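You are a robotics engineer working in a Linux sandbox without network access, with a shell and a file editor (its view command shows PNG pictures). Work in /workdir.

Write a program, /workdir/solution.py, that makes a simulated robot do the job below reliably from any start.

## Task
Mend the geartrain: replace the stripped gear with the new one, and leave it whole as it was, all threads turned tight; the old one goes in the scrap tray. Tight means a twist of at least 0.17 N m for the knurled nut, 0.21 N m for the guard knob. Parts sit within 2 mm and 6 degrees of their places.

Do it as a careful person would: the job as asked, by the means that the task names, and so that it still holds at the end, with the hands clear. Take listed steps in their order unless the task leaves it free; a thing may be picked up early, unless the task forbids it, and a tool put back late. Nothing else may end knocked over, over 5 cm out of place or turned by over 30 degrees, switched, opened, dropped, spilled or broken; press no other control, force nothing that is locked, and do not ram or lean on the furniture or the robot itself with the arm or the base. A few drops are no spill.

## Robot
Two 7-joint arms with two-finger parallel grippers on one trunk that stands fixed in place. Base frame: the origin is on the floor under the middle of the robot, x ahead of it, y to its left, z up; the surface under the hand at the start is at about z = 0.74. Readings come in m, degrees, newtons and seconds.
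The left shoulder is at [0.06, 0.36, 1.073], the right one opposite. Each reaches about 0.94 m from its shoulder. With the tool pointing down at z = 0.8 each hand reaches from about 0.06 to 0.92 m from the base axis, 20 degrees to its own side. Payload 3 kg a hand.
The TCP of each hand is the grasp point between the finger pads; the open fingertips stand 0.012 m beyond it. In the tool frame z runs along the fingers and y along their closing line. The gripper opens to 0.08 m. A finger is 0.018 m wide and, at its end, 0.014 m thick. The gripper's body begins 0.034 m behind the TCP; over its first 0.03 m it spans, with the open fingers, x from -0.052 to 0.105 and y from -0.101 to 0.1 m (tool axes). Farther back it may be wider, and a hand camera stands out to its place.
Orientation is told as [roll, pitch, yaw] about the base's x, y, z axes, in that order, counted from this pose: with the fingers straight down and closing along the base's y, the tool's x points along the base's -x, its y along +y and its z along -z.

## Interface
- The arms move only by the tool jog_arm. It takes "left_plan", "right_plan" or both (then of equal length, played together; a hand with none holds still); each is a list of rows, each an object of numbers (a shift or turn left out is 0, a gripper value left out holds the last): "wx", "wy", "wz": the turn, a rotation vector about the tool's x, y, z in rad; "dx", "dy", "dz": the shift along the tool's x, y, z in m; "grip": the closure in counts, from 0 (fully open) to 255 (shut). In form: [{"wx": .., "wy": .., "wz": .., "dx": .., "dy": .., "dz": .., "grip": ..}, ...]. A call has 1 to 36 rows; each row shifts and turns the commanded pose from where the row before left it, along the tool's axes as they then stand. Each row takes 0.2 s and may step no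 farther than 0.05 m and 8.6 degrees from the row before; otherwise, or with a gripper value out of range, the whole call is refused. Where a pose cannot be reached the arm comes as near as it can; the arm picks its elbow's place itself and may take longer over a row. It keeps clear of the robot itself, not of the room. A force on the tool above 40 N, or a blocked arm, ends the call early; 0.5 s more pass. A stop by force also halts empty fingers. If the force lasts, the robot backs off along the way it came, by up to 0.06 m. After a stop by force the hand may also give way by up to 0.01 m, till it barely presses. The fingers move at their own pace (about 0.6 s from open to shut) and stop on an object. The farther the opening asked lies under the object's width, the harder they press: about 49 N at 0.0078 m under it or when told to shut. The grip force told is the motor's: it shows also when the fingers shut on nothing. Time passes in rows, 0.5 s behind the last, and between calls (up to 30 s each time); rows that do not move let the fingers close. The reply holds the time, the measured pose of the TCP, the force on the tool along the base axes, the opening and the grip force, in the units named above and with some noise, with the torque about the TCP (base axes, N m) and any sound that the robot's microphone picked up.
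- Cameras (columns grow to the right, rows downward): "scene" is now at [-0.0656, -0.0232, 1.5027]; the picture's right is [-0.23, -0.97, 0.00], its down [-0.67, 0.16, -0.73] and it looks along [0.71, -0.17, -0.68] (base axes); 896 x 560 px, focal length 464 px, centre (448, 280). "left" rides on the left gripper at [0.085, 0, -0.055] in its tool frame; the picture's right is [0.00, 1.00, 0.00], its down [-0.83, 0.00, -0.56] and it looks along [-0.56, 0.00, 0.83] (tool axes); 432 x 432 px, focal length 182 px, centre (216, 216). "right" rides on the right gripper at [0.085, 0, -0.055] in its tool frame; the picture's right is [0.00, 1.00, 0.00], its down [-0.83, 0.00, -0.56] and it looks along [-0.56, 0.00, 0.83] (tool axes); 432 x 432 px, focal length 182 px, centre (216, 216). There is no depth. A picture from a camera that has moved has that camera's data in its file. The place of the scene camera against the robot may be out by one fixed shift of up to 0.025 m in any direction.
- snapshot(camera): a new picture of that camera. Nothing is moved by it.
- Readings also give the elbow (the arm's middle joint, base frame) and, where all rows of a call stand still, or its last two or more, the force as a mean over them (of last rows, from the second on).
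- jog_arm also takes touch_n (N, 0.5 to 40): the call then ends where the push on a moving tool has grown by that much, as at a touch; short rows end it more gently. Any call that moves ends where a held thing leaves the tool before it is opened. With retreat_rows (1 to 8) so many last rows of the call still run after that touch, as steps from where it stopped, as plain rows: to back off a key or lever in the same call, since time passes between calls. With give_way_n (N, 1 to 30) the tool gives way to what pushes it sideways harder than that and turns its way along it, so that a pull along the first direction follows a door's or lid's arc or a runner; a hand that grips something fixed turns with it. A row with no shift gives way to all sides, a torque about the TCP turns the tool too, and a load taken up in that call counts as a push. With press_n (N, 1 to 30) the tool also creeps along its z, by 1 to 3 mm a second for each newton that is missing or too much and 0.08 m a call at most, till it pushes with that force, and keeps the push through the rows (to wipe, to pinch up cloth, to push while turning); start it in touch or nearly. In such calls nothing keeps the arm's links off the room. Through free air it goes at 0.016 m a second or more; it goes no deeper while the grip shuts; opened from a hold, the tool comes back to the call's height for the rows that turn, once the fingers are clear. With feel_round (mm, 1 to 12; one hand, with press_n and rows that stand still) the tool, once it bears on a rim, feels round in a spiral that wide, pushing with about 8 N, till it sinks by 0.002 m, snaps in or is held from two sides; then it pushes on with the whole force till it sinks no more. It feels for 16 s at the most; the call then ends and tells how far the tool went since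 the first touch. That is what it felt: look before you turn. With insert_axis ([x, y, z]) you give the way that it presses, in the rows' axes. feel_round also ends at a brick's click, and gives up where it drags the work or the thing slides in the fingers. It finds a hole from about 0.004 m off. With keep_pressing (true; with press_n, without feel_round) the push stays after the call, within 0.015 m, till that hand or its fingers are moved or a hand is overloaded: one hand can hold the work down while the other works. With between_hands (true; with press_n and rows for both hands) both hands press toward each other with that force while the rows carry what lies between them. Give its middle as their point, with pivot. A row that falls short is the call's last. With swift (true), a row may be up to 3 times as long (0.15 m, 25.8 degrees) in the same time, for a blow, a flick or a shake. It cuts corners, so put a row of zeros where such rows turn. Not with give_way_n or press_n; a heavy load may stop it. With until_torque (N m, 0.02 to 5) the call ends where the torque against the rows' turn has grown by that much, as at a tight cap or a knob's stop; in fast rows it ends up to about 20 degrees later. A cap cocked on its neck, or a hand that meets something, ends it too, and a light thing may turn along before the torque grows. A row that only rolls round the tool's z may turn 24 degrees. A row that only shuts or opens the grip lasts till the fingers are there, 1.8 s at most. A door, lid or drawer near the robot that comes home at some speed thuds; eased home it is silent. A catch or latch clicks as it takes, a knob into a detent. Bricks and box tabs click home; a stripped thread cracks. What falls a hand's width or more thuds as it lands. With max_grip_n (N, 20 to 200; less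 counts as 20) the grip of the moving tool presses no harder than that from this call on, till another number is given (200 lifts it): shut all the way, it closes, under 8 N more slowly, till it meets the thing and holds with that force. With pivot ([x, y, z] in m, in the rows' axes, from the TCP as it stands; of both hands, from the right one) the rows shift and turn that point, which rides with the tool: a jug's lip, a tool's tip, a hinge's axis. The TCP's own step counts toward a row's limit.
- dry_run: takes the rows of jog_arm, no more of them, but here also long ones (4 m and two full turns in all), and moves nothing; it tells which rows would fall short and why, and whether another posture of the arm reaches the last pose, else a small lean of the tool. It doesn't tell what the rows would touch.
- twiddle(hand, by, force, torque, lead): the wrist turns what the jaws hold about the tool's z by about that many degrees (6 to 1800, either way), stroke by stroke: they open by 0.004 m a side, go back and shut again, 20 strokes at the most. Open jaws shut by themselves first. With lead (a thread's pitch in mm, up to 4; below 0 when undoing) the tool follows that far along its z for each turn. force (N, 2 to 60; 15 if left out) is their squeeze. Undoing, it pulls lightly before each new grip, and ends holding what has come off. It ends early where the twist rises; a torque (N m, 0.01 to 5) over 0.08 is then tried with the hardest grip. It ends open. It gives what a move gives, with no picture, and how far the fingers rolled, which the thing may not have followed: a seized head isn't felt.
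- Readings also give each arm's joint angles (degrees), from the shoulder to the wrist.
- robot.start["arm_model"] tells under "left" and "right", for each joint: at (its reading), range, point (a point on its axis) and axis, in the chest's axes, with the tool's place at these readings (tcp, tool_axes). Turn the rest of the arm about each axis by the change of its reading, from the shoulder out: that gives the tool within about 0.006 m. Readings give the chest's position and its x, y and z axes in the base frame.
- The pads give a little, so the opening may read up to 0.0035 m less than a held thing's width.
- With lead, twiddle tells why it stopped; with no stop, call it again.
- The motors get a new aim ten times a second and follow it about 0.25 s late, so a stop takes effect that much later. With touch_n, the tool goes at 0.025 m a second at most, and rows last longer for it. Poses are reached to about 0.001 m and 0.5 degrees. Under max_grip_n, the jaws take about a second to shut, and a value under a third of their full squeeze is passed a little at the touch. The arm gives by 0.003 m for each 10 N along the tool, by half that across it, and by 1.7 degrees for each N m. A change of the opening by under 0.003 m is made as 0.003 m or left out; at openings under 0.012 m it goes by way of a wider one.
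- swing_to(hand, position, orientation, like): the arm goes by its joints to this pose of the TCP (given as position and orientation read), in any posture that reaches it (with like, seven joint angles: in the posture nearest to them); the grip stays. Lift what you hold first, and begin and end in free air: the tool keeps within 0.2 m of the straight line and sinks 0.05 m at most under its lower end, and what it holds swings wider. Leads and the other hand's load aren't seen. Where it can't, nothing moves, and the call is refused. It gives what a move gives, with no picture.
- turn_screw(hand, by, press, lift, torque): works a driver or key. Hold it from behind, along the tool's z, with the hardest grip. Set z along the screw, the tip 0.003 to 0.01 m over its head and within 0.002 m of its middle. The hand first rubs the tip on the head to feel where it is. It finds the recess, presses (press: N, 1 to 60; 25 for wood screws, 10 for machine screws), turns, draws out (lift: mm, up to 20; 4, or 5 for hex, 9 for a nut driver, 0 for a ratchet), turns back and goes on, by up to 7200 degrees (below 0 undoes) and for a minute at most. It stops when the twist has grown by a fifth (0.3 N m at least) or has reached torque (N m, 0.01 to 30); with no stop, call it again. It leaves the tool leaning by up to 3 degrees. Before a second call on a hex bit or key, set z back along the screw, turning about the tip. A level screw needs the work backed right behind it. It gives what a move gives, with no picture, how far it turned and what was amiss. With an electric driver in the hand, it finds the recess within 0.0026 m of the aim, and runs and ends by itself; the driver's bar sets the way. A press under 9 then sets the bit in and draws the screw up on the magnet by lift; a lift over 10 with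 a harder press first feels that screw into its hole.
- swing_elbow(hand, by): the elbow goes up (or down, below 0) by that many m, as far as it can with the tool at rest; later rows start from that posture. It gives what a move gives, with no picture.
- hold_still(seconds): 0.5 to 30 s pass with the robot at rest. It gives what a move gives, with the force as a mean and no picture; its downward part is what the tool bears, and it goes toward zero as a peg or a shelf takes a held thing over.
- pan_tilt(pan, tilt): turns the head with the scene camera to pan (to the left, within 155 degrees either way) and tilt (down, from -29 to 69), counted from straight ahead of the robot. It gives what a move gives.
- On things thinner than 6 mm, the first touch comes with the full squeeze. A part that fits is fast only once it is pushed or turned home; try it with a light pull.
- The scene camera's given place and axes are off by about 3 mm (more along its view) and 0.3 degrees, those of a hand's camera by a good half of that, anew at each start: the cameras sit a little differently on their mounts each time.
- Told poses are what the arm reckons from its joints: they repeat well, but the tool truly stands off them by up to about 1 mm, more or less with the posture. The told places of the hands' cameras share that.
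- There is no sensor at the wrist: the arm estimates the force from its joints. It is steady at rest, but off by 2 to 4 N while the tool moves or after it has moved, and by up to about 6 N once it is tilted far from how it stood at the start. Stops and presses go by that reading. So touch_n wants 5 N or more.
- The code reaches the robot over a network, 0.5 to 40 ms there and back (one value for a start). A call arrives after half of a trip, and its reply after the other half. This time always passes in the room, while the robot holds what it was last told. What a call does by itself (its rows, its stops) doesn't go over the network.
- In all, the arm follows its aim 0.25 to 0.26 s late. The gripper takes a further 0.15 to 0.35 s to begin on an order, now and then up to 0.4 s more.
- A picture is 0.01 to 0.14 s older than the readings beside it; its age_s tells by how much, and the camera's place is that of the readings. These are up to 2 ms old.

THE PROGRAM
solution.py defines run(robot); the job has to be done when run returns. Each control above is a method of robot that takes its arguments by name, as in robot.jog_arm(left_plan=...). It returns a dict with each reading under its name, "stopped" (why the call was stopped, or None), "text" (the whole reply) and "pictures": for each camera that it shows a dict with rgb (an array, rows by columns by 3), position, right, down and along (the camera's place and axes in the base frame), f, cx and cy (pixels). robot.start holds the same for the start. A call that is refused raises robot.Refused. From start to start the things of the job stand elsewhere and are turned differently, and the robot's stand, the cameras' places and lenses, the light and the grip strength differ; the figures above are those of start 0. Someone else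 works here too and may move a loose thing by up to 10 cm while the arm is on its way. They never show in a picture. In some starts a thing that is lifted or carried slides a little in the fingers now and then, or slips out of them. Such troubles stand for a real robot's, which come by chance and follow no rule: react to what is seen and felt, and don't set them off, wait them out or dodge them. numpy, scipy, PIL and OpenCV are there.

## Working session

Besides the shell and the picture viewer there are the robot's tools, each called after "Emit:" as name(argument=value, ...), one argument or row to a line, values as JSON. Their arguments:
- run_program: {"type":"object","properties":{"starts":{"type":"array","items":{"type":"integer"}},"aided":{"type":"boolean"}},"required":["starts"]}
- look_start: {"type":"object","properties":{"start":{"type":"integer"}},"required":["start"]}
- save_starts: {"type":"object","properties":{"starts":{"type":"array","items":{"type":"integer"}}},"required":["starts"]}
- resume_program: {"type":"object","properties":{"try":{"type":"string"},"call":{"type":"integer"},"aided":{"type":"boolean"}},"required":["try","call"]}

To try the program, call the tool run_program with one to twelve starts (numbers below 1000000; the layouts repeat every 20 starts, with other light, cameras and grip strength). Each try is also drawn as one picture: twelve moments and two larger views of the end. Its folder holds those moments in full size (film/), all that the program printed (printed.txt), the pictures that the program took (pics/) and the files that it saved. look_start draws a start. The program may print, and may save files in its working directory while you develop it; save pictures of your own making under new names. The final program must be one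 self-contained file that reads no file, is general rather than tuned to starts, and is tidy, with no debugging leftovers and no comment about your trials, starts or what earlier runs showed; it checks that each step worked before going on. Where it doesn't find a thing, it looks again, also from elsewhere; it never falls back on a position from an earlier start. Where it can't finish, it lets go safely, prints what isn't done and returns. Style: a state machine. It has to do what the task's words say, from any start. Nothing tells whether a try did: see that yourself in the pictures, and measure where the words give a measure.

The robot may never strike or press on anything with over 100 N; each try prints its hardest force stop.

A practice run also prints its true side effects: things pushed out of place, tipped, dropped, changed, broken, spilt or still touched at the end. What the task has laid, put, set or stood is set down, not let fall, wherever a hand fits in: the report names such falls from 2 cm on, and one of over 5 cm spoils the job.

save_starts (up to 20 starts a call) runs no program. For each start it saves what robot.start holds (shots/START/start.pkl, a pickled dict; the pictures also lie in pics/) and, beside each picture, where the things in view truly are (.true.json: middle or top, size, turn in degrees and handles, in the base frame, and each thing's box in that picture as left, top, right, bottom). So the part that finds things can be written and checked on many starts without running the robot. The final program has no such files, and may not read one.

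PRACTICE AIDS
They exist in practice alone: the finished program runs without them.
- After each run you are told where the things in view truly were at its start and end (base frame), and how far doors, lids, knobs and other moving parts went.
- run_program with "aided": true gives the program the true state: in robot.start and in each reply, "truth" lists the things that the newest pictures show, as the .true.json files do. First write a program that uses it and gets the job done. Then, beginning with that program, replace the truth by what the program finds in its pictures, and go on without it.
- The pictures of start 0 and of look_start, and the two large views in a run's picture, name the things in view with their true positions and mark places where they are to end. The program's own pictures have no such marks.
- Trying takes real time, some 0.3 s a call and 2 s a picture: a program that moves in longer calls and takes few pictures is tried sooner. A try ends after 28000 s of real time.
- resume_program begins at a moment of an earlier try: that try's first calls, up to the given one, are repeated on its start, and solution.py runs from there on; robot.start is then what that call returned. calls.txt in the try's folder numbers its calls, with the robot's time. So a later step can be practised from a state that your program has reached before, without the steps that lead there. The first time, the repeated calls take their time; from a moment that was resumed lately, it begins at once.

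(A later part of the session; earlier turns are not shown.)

View /workdir/view/sc0.png

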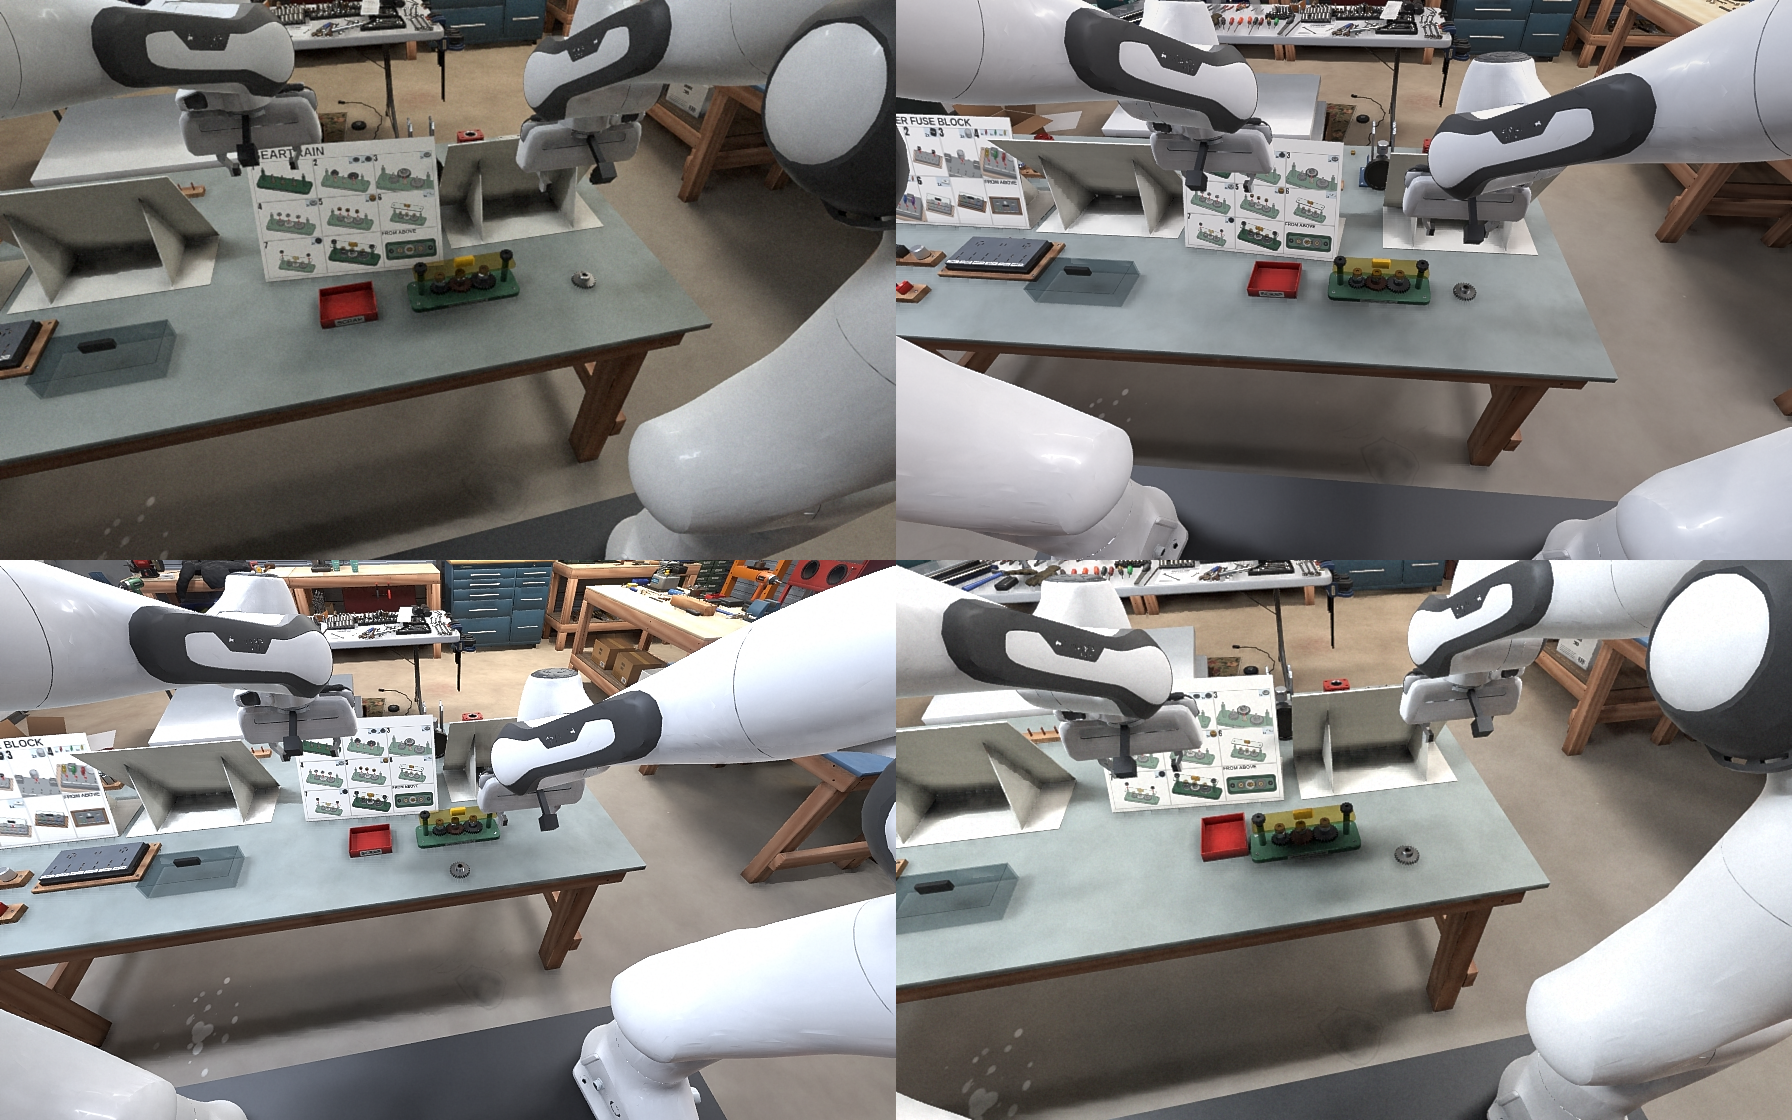

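View /workdir/view/sc4.png

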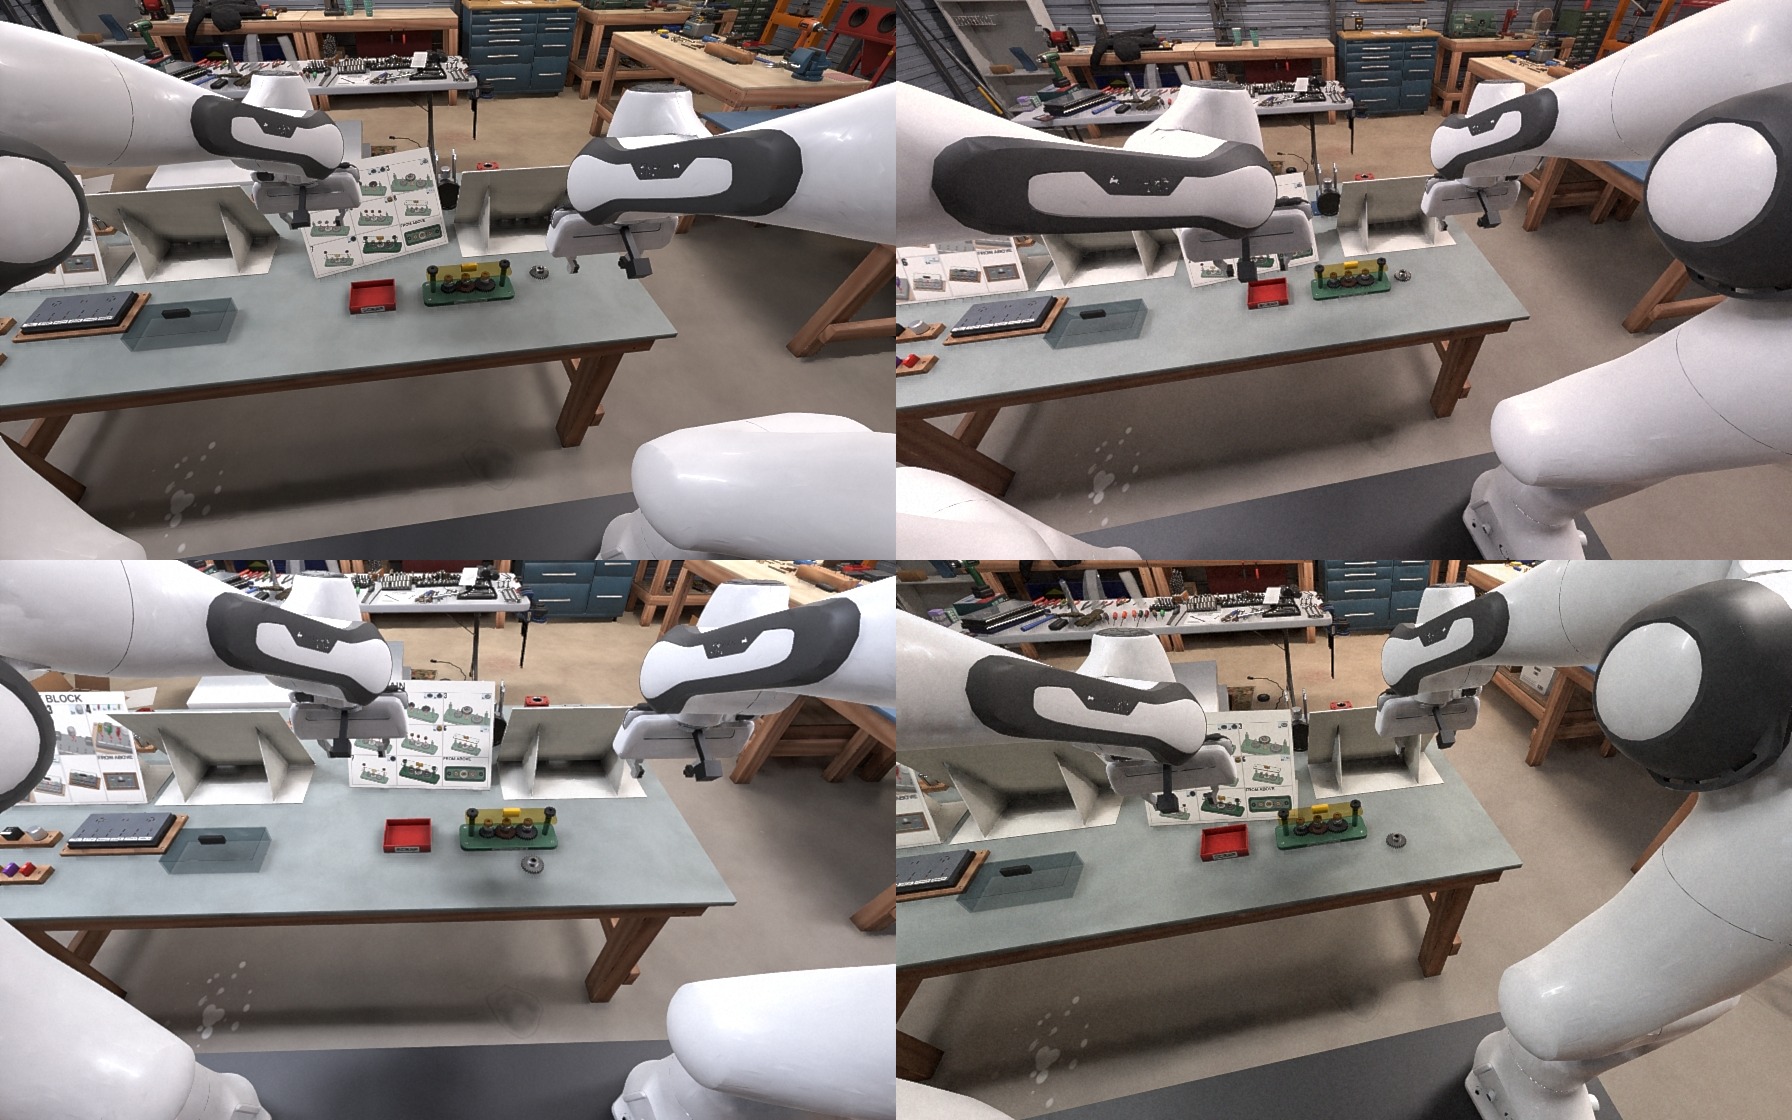

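```bash
cd /workdir && cat > lib0.py <<'EOF'
import numpy as np, json, pickle
from scipy.spatial.transform import Rotation as Rot
from PIL import Image
R0=np.diag([-1.,1,-1])
def rot(rpy): return Rot.from_euler('xyz',rpy,degrees=True).as_matrix()@R0
class Arm:
    def __init__(s,robot,hand):
        s.r=robot; s.h=hand; s.last=robot.start; s.n=0
    @property
    def p(s): return np.array(s.last[s.h+'_position'])
    @property
    def R(s): return rot(s.last[s.h+'_orientation'])
    def show(s,tag=''):
        l=s.last;h=s.h
        print(tag,'t',l['time'],'p',l[h+'_position'],'o',l[h+'_orientation'],'F',l[h+'_wrist_force'],'T',l[h+'_ft_torque'],'w',l[h+'_gripper_width'],'g',l[h+'_grip_force'],'stop',l['stopped'])
        ex=[x for x in l['text'].split('\n') if not x.startswith(('left_','right_','time','chest','head'))]
        if ex: print('    ',ex)
    def jog(s,rows,**k):
        s.last=s.r.jog_arm(**{s.h+'_plan':rows},**k); return s.last
    def rows(s,p,R=None,step=0.04,ang=8.,grip=None,p0=None,Ra=None):
        p0=s.p if p0 is None else p0; Ra=s.R if Ra is None else Ra
        R=Ra if R is None else R
        d=np.array(p)-p0; w=Rot.from_matrix(Ra.T@R).as_rotvec()
        n=int(max(1,np.ceil(np.linalg.norm(d)/step),np.ceil(np.degrees(np.linalg.norm(w))/ang)))
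        out=[]
        for i in range(n):
            Ri=Ra@Rot.from_rotvec(w*i/n).as_matrix()
            t=Ri.T@d/n
            row=dict(dx=t[0],dy=t[1],dz=t[2],wx=w[0]/n,wy=w[1]/n,wz=w[2]/n)
            row={k:float(v) for k,v in row.items()}
            if grip is not None: row['grip']=grip
            out.append(row)
        return out
    def move(s,p,R=None,step=0.04,ang=8.,grip=None,**k):
        rows=s.rows(p,R,step,ang,grip)
        for i in range(0,len(rows),36):
            s.jog(rows[i:i+36],**k)
            if s.last['stopped']: break
        return s.last
    def grip(s,w,**k):
        return s.jog([{'grip':float(np.clip(255*(1-w/0.08),0,255))}],**k)
    def snap(s,name,cam=None):
        cam=cam or s.h
        r=s.r.snapshot(camera=cam); pic=r['pictures'][cam]
        pickle.dump(dict(pic=pic,truth=r.get('truth'),text=r['text']),open(name+'.pkl','wb'))
        Image.fromarray(np.asarray(pic['rgb'])).save(name+'.png')
        return r
def things(reply,name):
    t=reply['truth']
    if isinstance(t,dict): t=t.get('things',t)
    return [x for x in t if x['name']==name and 'centre' in x]
EOF
cat > ex1.py <<'EOF'
def run(robot):
    print(robot.start['truth'])
    print([a for a in dir(robot) if not a.startswith('_')])
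    A=Arm(robot,'right')
    c=np.array([0.665,-0.222,0.771])
    def look(name,tgt,dist,rpy):
        R=rot(rpy); al=R@np.array([-0.5627,0,0.8266])
        p=np.array(tgt)-al*dist-R@np.array([0.085,0,-0.055])
        A.move(p,R); A.show(name); print(p, list(A.last['pictures']))
        A.snap(name)
    look('a_top',[0.665,-0.23,0.82],0.22,[0,25,0])
    look('b_top',[0.665,-0.23,0.82],0.13,[0,0,0])
    look('c_knob',[0.665,-0.326,0.82],0.13,[0,0,0])
    A.move([0.56,-0.222,0.9],rot([0,0,0]))
    A.move([0.59,-0.222,0.80],rot([0,-20,0])); A.show(); A.snap('d_side')
    A.move([0.59,-0.30,0.80],rot([0,-20,0])); A.show(); A.snap('e_side')
    A.move([0.59,-0.30,0.9],rot([0,0,0]))
    A.move([0.634,-0.514,0.85],rot([0,0,0]));A.snap('f_new')
    A.move([0.66,-0.514,0.785],rot([0,0,0]));A.snap('g_new')
    A.move([0.634,-0.514,0.95],rot([0,0,0]))
    B=Arm(robot,'left'); B.last=A.last
    B.move([0.70,0.06,0.98],rot([0,-25,0])); B.show(); B.snap('h_leaf')
    B.move([0.74,0.08,0.90],rot([0,-25,0])); B.show(); B.snap('i_leaf')
    B.move([0.73,-0.08,0.92],rot([0,-25,0])); B.show(); B.snap('j_leaf')
EOF
cat lib0.py ex1.py > solution.py
```

```text
(no output)
```

Emit:
run_program(
  starts=[0],
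  aided=true,
)

```text
start 0: the program ran to its end; ended at 20 s after 23 calls; force stops 0; side effects: none; picture: runs/002_start0/film.png
truly, at the start (base frame, m): small gear middle [0.665, -0.176, 0.771], turned -90.0 degrees; thrust collar middle [0.665, -0.176, 0.786], turned -90.0 degrees; new gear middle [0.634, -0.514, 0.751], turned -119.0 degrees; thrust collar middle [0.665, -0.222, 0.786], turned -90.0 degrees; large gear middle [0.665, -0.276, 0.771], turned -90.0 degrees; thrust collar middle [0.665, -0.276, 0.786], turned -90.0 degrees; gear guard middle [0.665, -0.23, 0.828], turned -90.0 degrees; knurled nut middle [0.665, -0.176, 0.797], turned -90.0 degrees; knurled nut middle [0.665, -0.222, 0.797], turned -90.0 degrees; knurled nut middle [0.665, -0.276, 0.797], turned -90.0 degrees; guard knob middle [0.665, -0.134, 0.829], turned -90.0 degrees; guard knob middle [0.665, -0.326, 0.829], turned -90.0 degrees; stripped gear middle [0.665, -0.222, 0.771], turned -90.0 degrees; scrap tray top [0.67, 0.03, 0.744], turned -90.0 degrees; gear leaflet middle [0.874, -0.005, 0.873], turned -95.0 degrees; scrap tray middle [0.67, 0.03, 0.754], turned -90.0 degrees
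truly, at the end (base frame, m): small gear middle [0.665, -0.176, 0.771], turned -90.0 degrees; thrust collar middle [0.665, -0.176, 0.786], turned -90.0 degrees; new gear middle [0.634, -0.514, 0.751], turned -119.0 degrees; thrust collar middle [0.665, -0.222, 0.786], turned -90.0 degrees; large gear middle [0.665, -0.276, 0.771], turned -90.0 degrees; thrust collar middle [0.665, -0.276, 0.786], turned -90.0 degrees; gear guard middle [0.665, -0.23, 0.828], turned -90.0 degrees; knurled nut middle [0.665, -0.176, 0.797], turned -90.0 degrees; knurled nut middle [0.665, -0.222, 0.797], turned -90.0 degrees; knurled nut middle [0.665, -0.276, 0.797], turned -90.0 degrees; guard knob middle [0.665, -0.134, 0.829], turned -90.0 degrees; guard knob middle [0.665, -0.326, 0.829], turned -90.0 degrees; stripped gear middle [0.665, -0.222, 0.771], turned -90.0 degrees; scrap tray top [0.67, 0.03, 0.744], turned -90.0 degrees; gear leaflet middle [0.874, -0.005, 0.873], turned -95.0 degrees; scrap tray middle [0.67, 0.03, 0.754], turned -90.0 degrees
.79, 0.803]}, {'name': 'guard knob', 'centre': [0.665, -0.134, 0.829], 'size': [0.03, 0.03, 0.019], 'yaw': -90.0, 'tilt': 0, 'foot_top_z': [0.82, 0.839]}, {'name': 'guard knob', 'centre': [0.665, -0.326, 0.829], 'size': [0.03, 0.03, 0.019], 'yaw': -90.0, 'tilt': 0, 'foot_top_z': [0.82, 0.839]}, {'name': 'stripped gear', 'centre': [0.665, -0.222, 0.771], 'size': [0.056, 0.055, 0.022], 'yaw': -90.0, 'tilt': 0, 'foot_top_z': [0.76, 0.782]}, {'name': 'scrap tray', 'top': [0.67, 0.03, 0.744], 'size': [0.11, 0.09], 'yaw': -90.0}, {'name': 'gear leaflet', 'centre': [0.874, -0.005, 0.873], 'size': [0.42, 0.193, 0.265], 'yaw': -95.0, 'tilt': 0, 'foot_top_z': [0.74, 1.005]}, {'name': 'scrap tray', 'centre': [0.67, 0.03, 0.754], 'size': [0.12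, 0.1, 0.028], 'yaw': -90.0, 'tilt': 0, 'foot_top_z': [0.74, 0.768]}]
['Refused', 'start']
a_top t 2.5 p [0.6835, -0.2308, 0.9523] o [-0.1, 25.1, -0.2] F [1.2, 0.1, -0.6] T [0.13, 0.06, 0.07] w 0.08 g 0.0 stop None
     ["right joints allow a turn about the tool's z of: [120.0, -240.0]"]
[ 0.68345067 -0.23        0.95136201] []
b_top t 4.8 p [0.6769, -0.2299, 0.8714] o [-0.1, -0.1, 0.3] F [1.1, 1.2, -2.1] T [-0.12, 0.25, -0.07] w 0.08 g 0.1 stop None
     ["right joints allow a turn about the tool's z of: [140.0, -250.0]"]
[ 0.676849 -0.23      0.872458] []
c_knob t 6.0 p [0.6761, -0.325, 0.8725] o [0.1, -0.2, -0.1] F [1.9, -0.2, -1.4] T [-0.1, 0.02, 0.01] w 0.08 g 0.0 stop None
     ["right joints allow a turn about the tool's z of: [150.0, -240.0]"]
[ 0.676849 -0.326     0.872458] []
 t 8.9 p [0.5901, -0.2214, 0.8] o [0.0, -19.6, -0.1] F [0.7, -0.4, -2.1] T [0.16, 0.12, 0.24] w 0.08 g 0.0 stop None
     ["right joints allow a turn about the tool's z of: [160.0, -290.0]"]
 t 9.9 p [0.5903, -0.2998, 0.8003] o [-0.1, -20.2, 0.1] F [-1.3, -0.2, -1.1] T [-0.1, -0.09, 0.15] w 0.08 g 0.1 stop None
     ["right joints allow a turn about the tool's z of: [170.0, -280.0]"]
 t 17.2 p [0.6999, 0.0596, 0.9799] o [0.1, -25.1, -0.2] F [0.2, 1.8, 1.7] T [-0.48, 0.35, 0.04] w 0.08 g 0.0 stop None
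     ["left joints allow a turn about the tool's z of: [270.0, -120.0]"]
 t 18.4 p [0.7397, 0.0798, 0.9] o [0.0, -25.0, -0.1] F [0.5, 1.9, -0.2] T [-0.31, 0.16, 0.11] w 0.08 g 0.1 stop None
     ["left joints allow a turn about the tool's z of: [270.0, -120.0]"]
 t 20.4 p [0.731, -0.079, 0.9201] o [-0.3, -24.8, 0.3] F [-1.3, 1.9, 0.7] T [-0.2, -0.14, -0.04] w 0.08 g 0.0 stop None
     ["left joints allow a turn about the tool's z of: [270.0, -100.0]"]
```

```bash
cd /workdir && ls -R runs/002_start0 | head -70; cat runs/002_start0/calls.txt | cut -c1-200 | head -8; cat > mont.py <<'EOF'
import sys
from PIL import Image
def mont(out,files,scale=2,cols=2,crop=None):
    ims=[Image.open(f).convert('RGB') for f in files]
    if crop: ims=[i.crop(crop) for i in ims]
    ims=[i.resize((int(i.width*scale),int(i.height*scale)),Image.LANCZOS) for i in ims]
    w=max(i.width for i in ims);h=max(i.height for i in ims)
    M=Image.new('RGB',(w*min(cols,len(ims)),h*((len(ims)+cols-1)//cols)))
    for k,i in enumerate(ims): M.paste(i,((k%cols)*w,(k//cols)*h))
    M.save(out)
if __name__=='__main__':
    a=sys.argv[1:]
    crop=None
    if a[0].startswith('crop='): crop=tuple(map(int,a.pop(0)[5:].split(',')))
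    mont(a[0],a[3:],float(a[1]),int(a[2]),crop)
EOF
```

```text
runs/002_start0:
a_top.pkl
a_top.png
b_top.pkl
b_top.png
c_knob.pkl
c_knob.png
calls.txt
d_side.pkl
d_side.png
e_side.pkl
e_side.png
f_new.pkl
f_new.png
film
film.png
g_new.pkl
g_new.png
h_leaf.pkl
h_leaf.png
i_leaf.pkl
i_leaf.png
j_leaf.pkl
j_leaf.png
pics
printed.txt
solution.py

runs/002_start0/film:
00_0s.png
01_0s.png
02_6s.png
03_6s.png
04_6s.png
05_11s.png
06_11s.png
07_17s.png
08_17s.png
09_17s.png
10_20s.png
11_20s.png

runs/002_start0/pics:
000_left.json
000_left.png
000_right.json
000_right.png
000_scene.json
000_scene.png
002_right.json
002_right.png
004_right.json
004_right.png
007_right.json
007_right.png
010_right.json
010_right.png
012_right.json
012_right.png
016_right.json
016_right.png
018_right.json
018_right.png
022_left.json
022_left.png
024_left.json
024_left.png
026_left.json
026_left.png
1 2.5 s jog_arm
2 2.5 s snapshot
3 4.8 s jog_arm
4 4.8 s snapshot
5 6.0 s jog_arm
6 6.0 s snapshot
7 7.6 s jog_arm
8 8.9 s jog_arm
```

```bash
cd /workdir/runs/002_start0 && python3 ../../mont.py ../../view/a.png 2 2 a_top.png b_top.png d_side.png e_side.png && python3 ../../mont.py ../../view/b.png 2 2 c_knob.png g_new.png i_leaf.png j_leaf.png
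```

```text
(no output)
```

View /workdir/view/a.png

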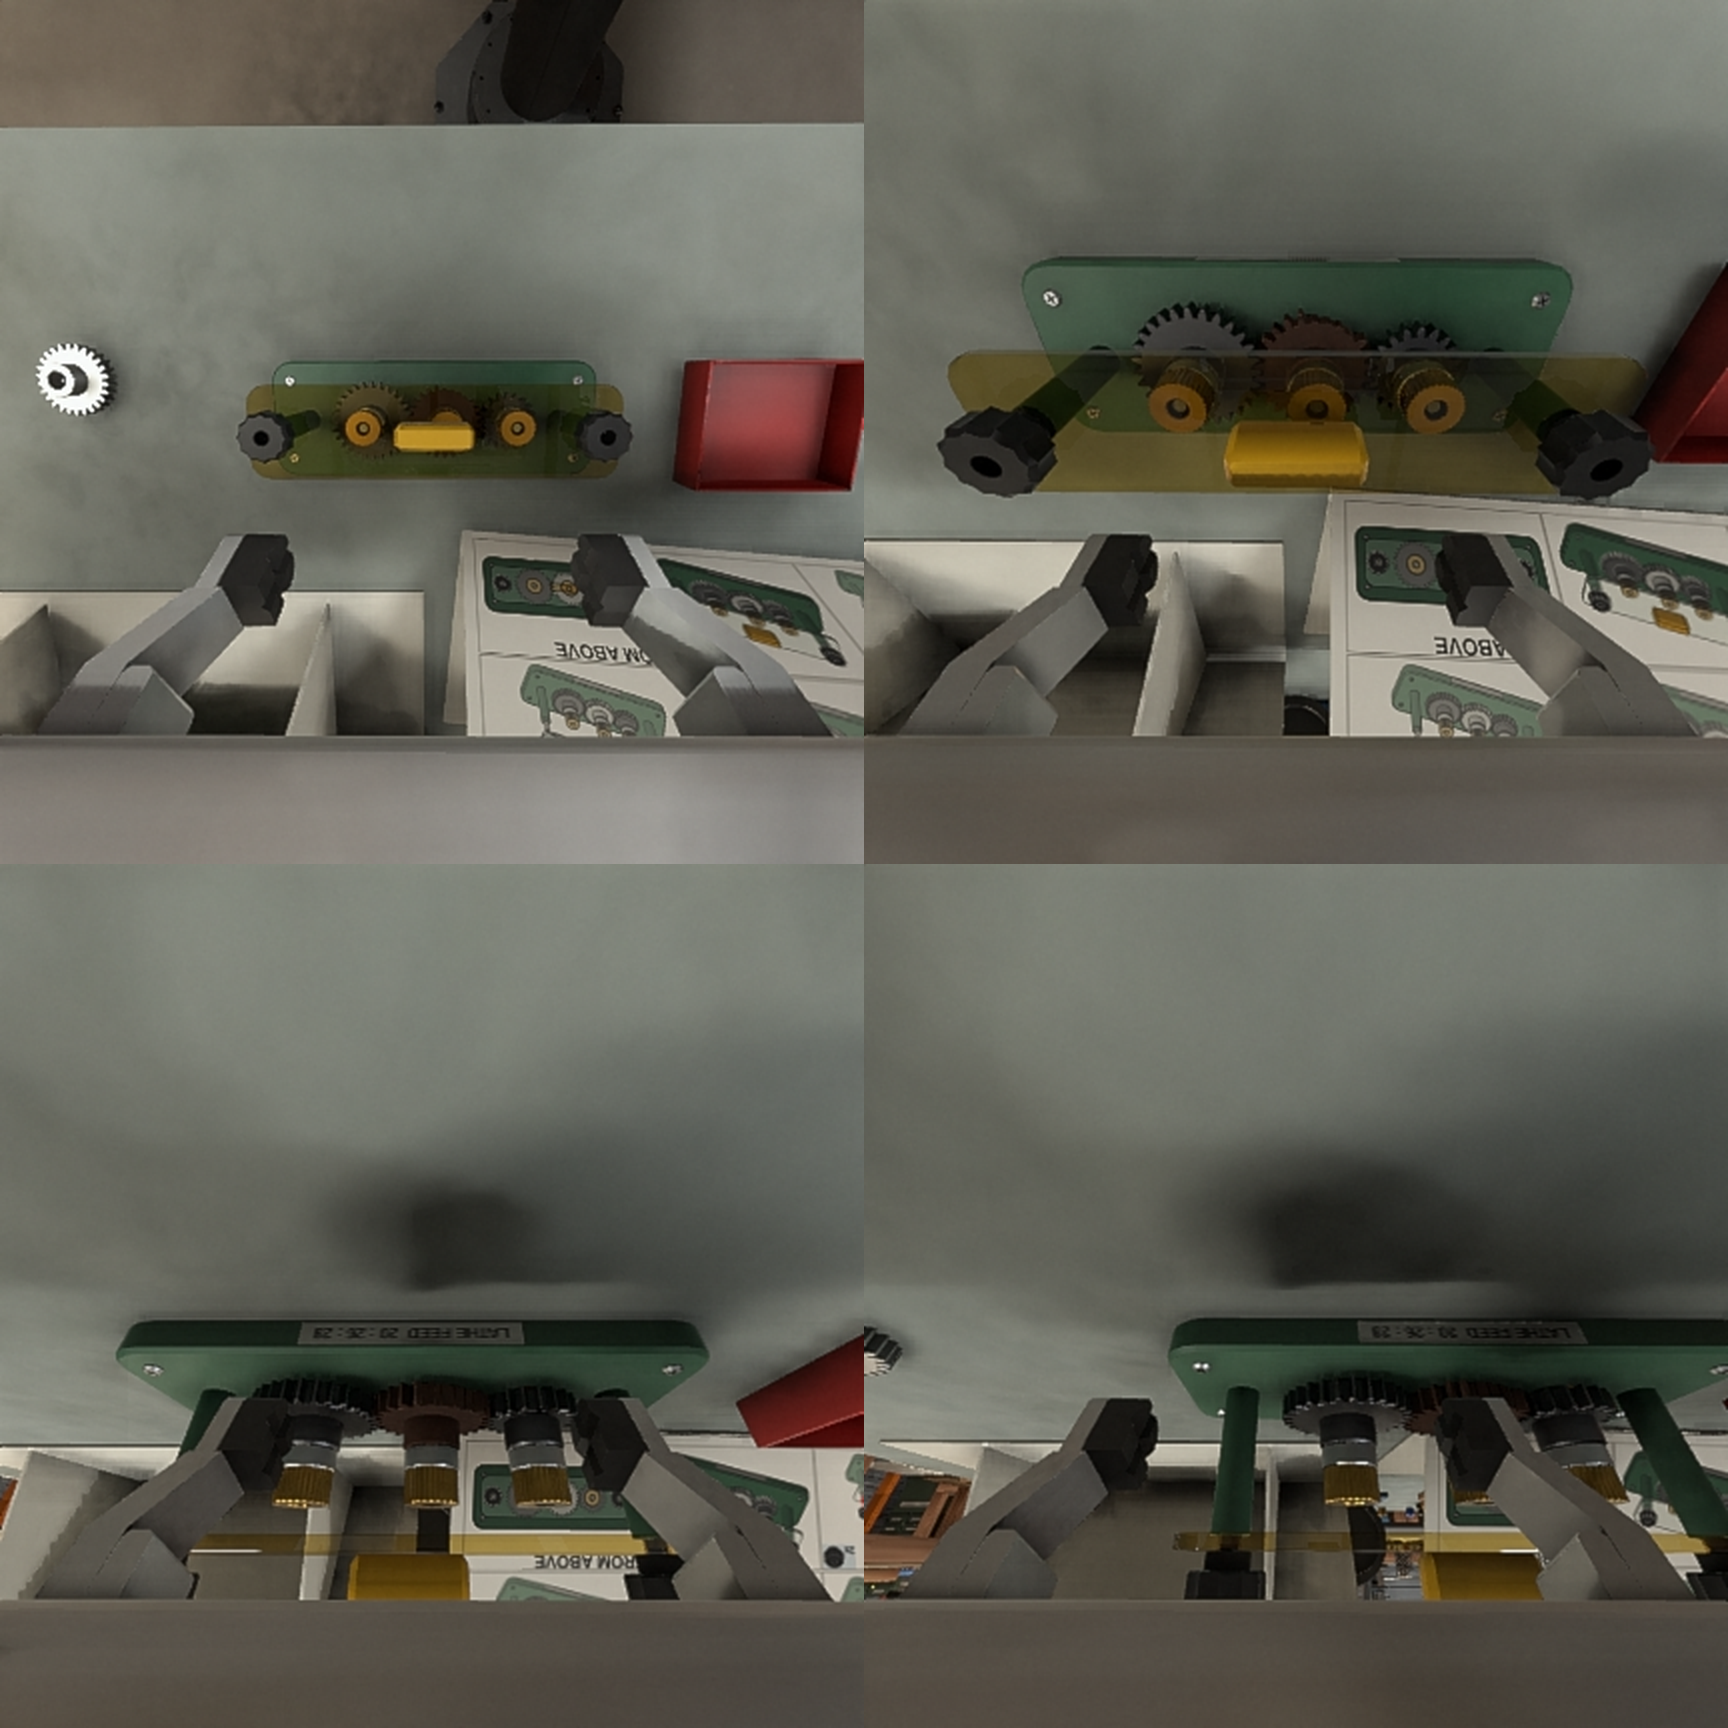

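View /workdir/view/b.png

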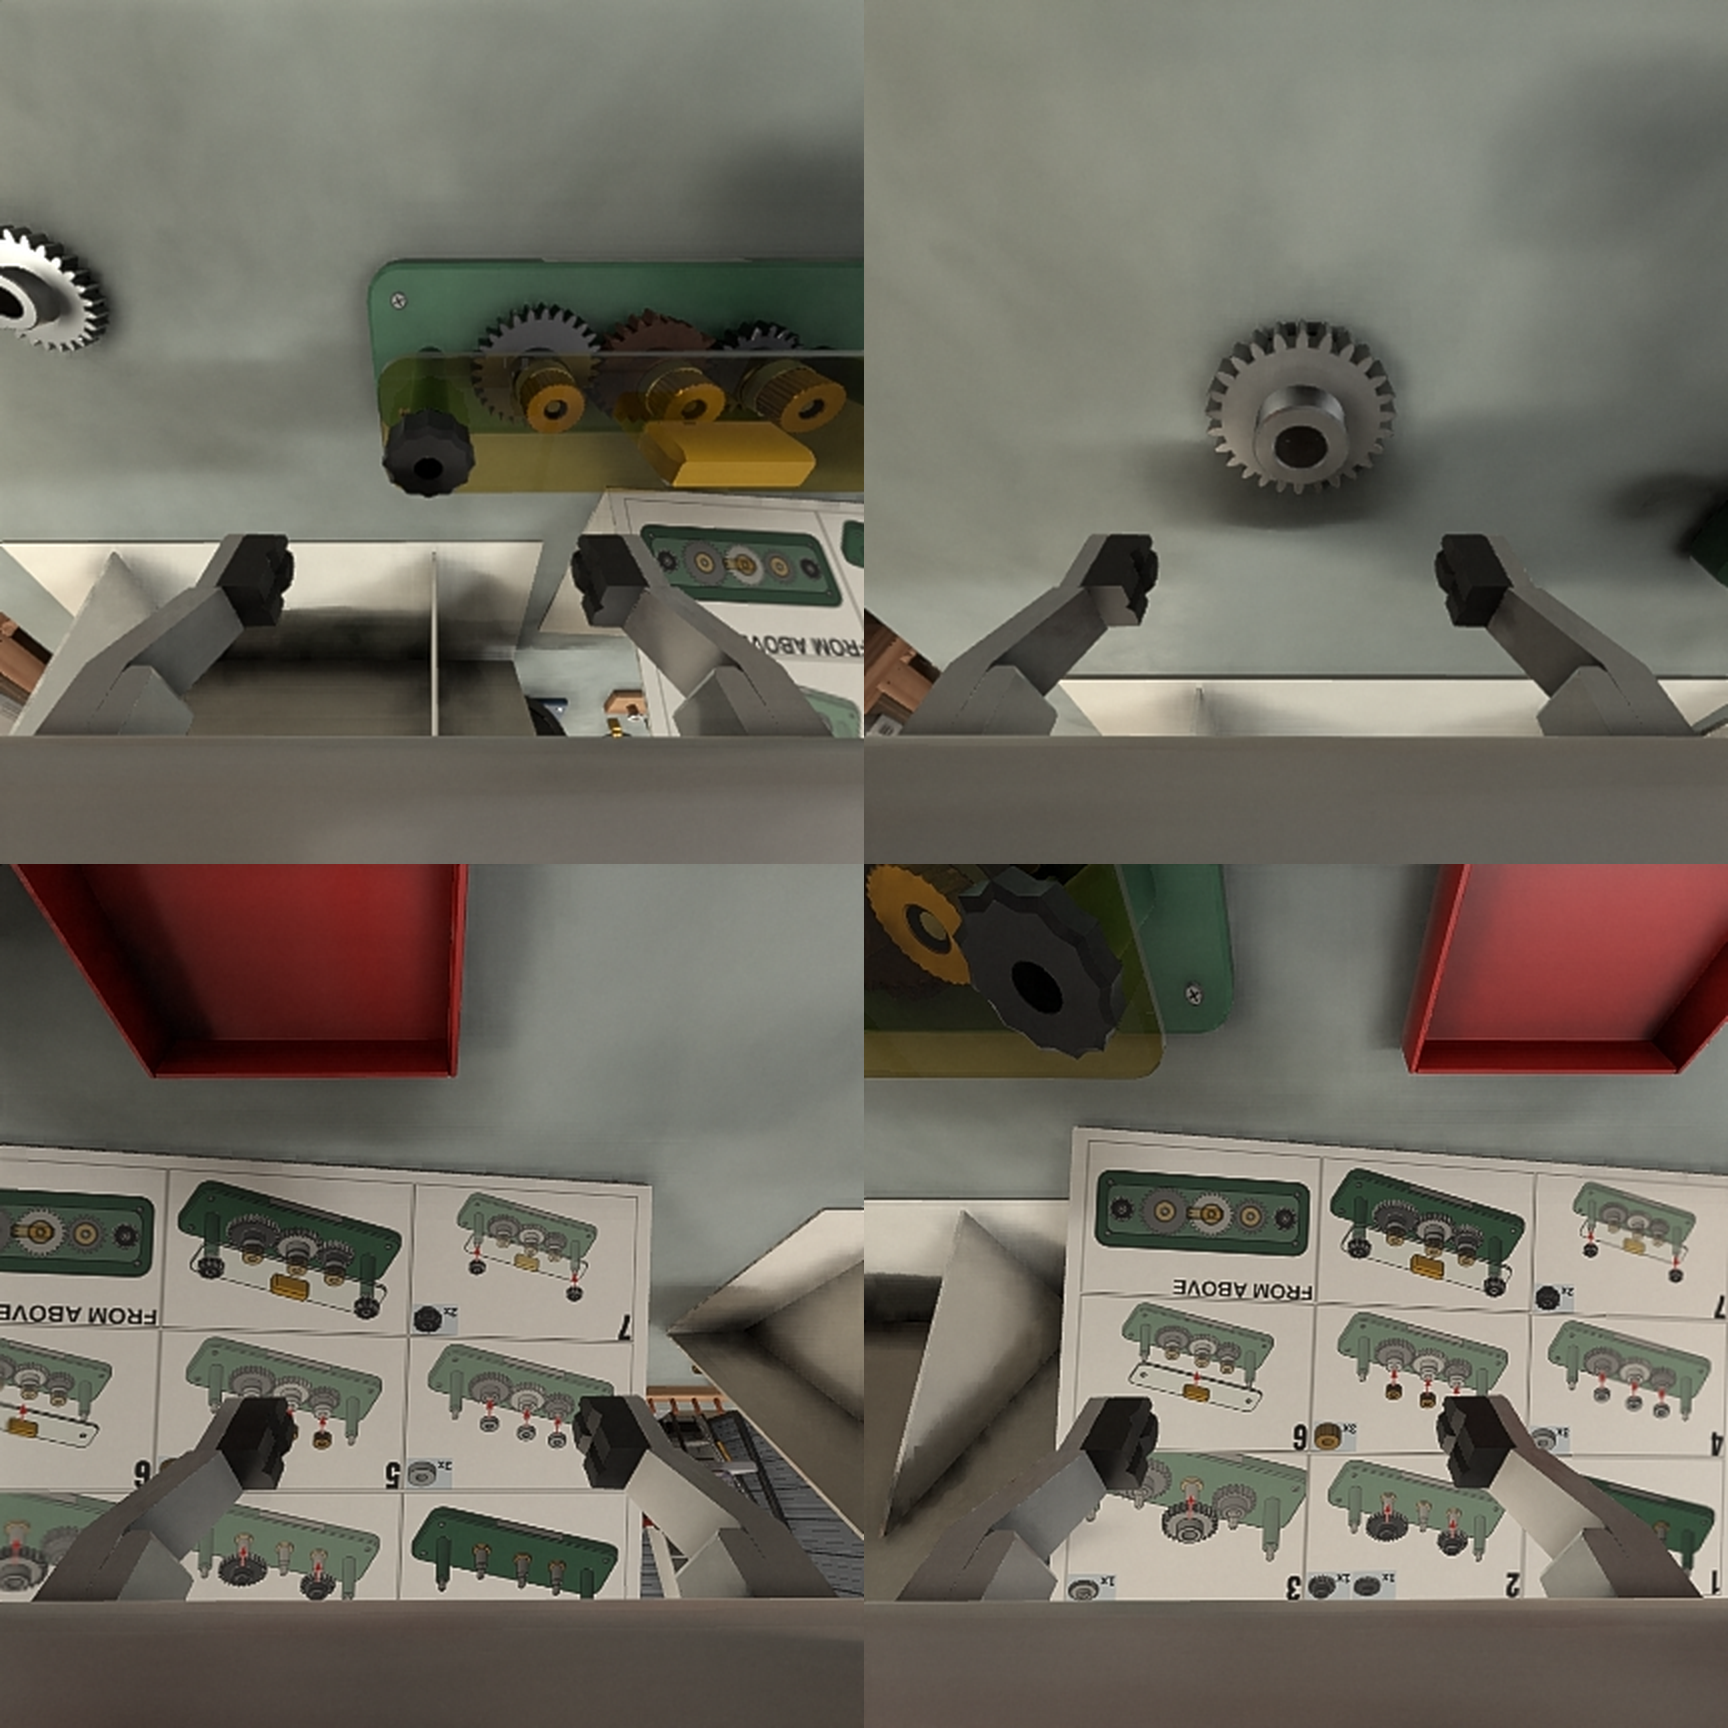

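```bash
cd /workdir && cat > ex2.py <<'EOF'
def tr(A,name,near):
    r=A.r.snapshot(camera='scene')
    t=things(r,name)
    if t:
        t=min(t,key=lambda x:np.linalg.norm(np.array(x['centre'])-near)); print('      TRUE',name,t['centre'],t['yaw'],t['tilt'],t['foot_top_z'])
    else: print('      TRUE none')
def run(robot):
    A=Arm(robot,'right')
    k=np.array([0.665,-0.326,0.835])
    A.move(k+[0,0,0.04],rot([0,0,0]),grip=100); A.show()
    A.move(k,rot([0,0,0]),step=0.01); A.show(); A.snap('k0')
    print(A.last['text'])
    for i in range(6):
        A.last=robot.twiddle(hand='right',by=-360,force=30,lead=-1.25,torque=0.6); A.show('tw')
        if i==0: print(A.last['text']); print(A.last.keys())
        r=A.snap('k%d'%(i+1))
        print([ (t['centre'],t['yaw'],t['tilt']) for t in things(r,'guard knob')])
        if A.last['right_grip_force']>3: break
EOF
cat lib0.py ex2.py > solution.py
```

```text
(no output)
```

Emit:
run_program(
  starts=[0],
  aided=true,
)

```text
start 0: the program ran to its end; ended at 201 s after 15 calls; force stops 0; side effects: gear knob2 is still touched; picture: runs/003_start0/film.png
truly, at the start (base frame, m): small gear middle [0.665, -0.176, 0.771], turned -90.0 degrees; thrust collar middle [0.665, -0.176, 0.786], turned -90.0 degrees; new gear middle [0.634, -0.514, 0.751], turned -119.0 degrees; thrust collar middle [0.665, -0.222, 0.786], turned -90.0 degrees; large gear middle [0.665, -0.276, 0.771], turned -90.0 degrees; thrust collar middle [0.665, -0.276, 0.786], turned -90.0 degrees; gear guard middle [0.665, -0.23, 0.828], turned -90.0 degrees; knurled nut middle [0.665, -0.176, 0.797], turned -90.0 degrees; knurled nut middle [0.665, -0.222, 0.797], turned -90.0 degrees; knurled nut middle [0.665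, -0.276, 0.797], turned -90.0 degrees; guard knob middle [0.665, -0.134, 0.829], turned -90.0 degrees; guard knob middle [0.665, -0.326, 0.829], turned -90.0 degrees; stripped gear middle [0.665, -0.222, 0.771], turned -90.0 degrees; scrap tray top [0.67, 0.03, 0.744], turned -90.0 degrees; gear leaflet middle [0.874, -0.005, 0.873], turned -95.0 degrees; scrap tray middle [0.67, 0.03, 0.754], turned -90.0 degrees
truly, at the end (base frame, m): small gear middle [0.665, -0.176, 0.771], turned -90.0 degrees; thrust collar middle [0.665, -0.176, 0.786], turned -90.0 degrees; new gear middle [0.634, -0.514, 0.751], turned -119.0 degrees; thrust collar middle [0.665, -0.222, 0.786], turned -90.0 degrees; large gear middle [0.665, -0.276, 0.771], turned -90.0 degrees; thrust collar middle [0.665, -0.276, 0.786], turned -90.0 degrees; gear guard middle [0.665, -0.23, 0.828], turned -90.0 degrees; knurled nut middle [0.665, -0.176, 0.797], turned -90.0 degrees; knurled nut middle [0.665, -0.222, 0.797], turned -90.0 degrees; knurled nut middle [0.665, -0.276, 0.797], turned -90.0 degrees; guard knob middle [0.665, -0.134, 0.829], turned -90.0 degrees; guard knob middle [0.665, -0.326, 0.842], turned -89.0 degrees; stripped gear middle [0.665, -0.222, 0.771], turned -90.0 degrees; scrap tray top [0.67, 0.03, 0.744], turned -90.0 degrees; pump leaflet middle [0.916, -0.45, 0.873], turned 90.0 degrees; gear leaflet middle [0.874, -0.005, 0.873], turned -95.0 degrees
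0
left_joint angles: [19.6, 18.9, 2.5, 88.3, -0.8, 72.8, 22.2]
left_elbow: [0.2289, 0.2961, 1.3451]
right_position: [0.6649, -0.3261, 0.836]
right_orientation: [0.1, -0.1, -179.9]
right_wrist_force: [0.7, -1.0, -2.6]
right_mean force: [0.69, -1.07, -2.48]
right_ft_torque: [0.16, 0.27, -0.01]
right_gripper_width: 0.0453
right_grip_force: 0.0
right_joint angles: [-31.2, 35.9, 35.3, 113.4, -31.5, 40.6, -156.4]
right_elbow: [0.2902, -0.443, 1.2888]
chest position: [0.0, 0.0002, 1.073]
chest axes: [[1.0, 0.0, 0.0], [0.0, 1.0, 0.0], [0.0, 0.0, 1.0]]
head pan, tilt: [-13.2, 43.1]
fingers rolled: -360.0
strokes: 3
dict_keys(['stopped', 'text', 'time', 'left_position', 'left_orientation', 'left_wrist_force', 'left_mean force', 'left_ft_torque', 'left_gripper_width', 'left_grip_force', 'left_joint angles', 'left_elbow', 'right_position', 'right_orientation', 'right_wrist_force', 'right_mean force', 'right_ft_torque', 'right_gripper_width', 'right_grip_force', 'right_joint angles', 'right_elbow', 'chest position', 'chest axes', 'head pan, tilt', 'fingers rolled', 'strokes', 'truth', 'pictures'])
[([0.665, -0.134, 0.829], -90.0, 0), ([0.665, -0.326, 0.831], -90.0, 0)]
tw t 63.6 p [0.6654, -0.3262, 0.8379] o [0.4, 0.1, -179.4] F [1.1, 0.2, -1.0] T [-0.06, 0.26, 0.05] w 0.0453 g 0.1 stop None
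     ['fingers rolled: -360.0', 'strokes: 3']
[([0.665, -0.134, 0.829], -90.0, 0), ([0.665, -0.326, 0.832], -90.0, 0)]
tw t 98.5 p [0.6645, -0.3261, 0.8391] o [0.2, 0.5, -179.1] F [1.6, 0.2, -0.7] T [-0.02, 0.2, 0.13] w 0.0453 g 0.0 stop None
     ['fingers rolled: -360.0', 'strokes: 3']
[([0.665, -0.134, 0.829], -90.0, 0), ([0.665, -0.326, 0.833], -90.0, 0)]
tw t 133.5 p [0.6648, -0.326, 0.8406] o [-0.3, 0.7, -178.9] F [1.3, 0.8, -2.3] T [-0.18, 0.04, 0.09] w 0.0453 g 0.0 stop None
     ['fingers rolled: -360.0', 'strokes: 3']
[([0.665, -0.134, 0.829], -90.0, 0), ([0.665, -0.326, 0.834], -90.0, 0)]
tw t 168.1 p [0.6654, -0.3261, 0.8419] o [-0.5, 0.3, -178.5] F [-0.4, -1.0, -2.8] T [0.15, -0.04, -0.05] w 0.0453 g 0.2 stop None
     ['fingers rolled: -360.0', 'strokes: 3']
[([0.665, -0.134, 0.829], -90.0, 0), ([0.665, -0.326, 0.836], -89.0, 0)]
tw t 200.5 p [0.6654, -0.3262, 0.8481] o [-0.4, 0.1, -178.4] F [2.1, -0.9, -3.0] T [0.28, 0.05, 0.03] w 0.0295 g 27.9 stop it has come off its thread and is still held
     ['fingers rolled: -360.0', 'strokes: 3', 'stopped: it has come off its thread and is still held']
[([0.665, -0.134, 0.829], -90.0, 0), ([0.665, -0.326, 0.842], -89.0, 0)]
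```

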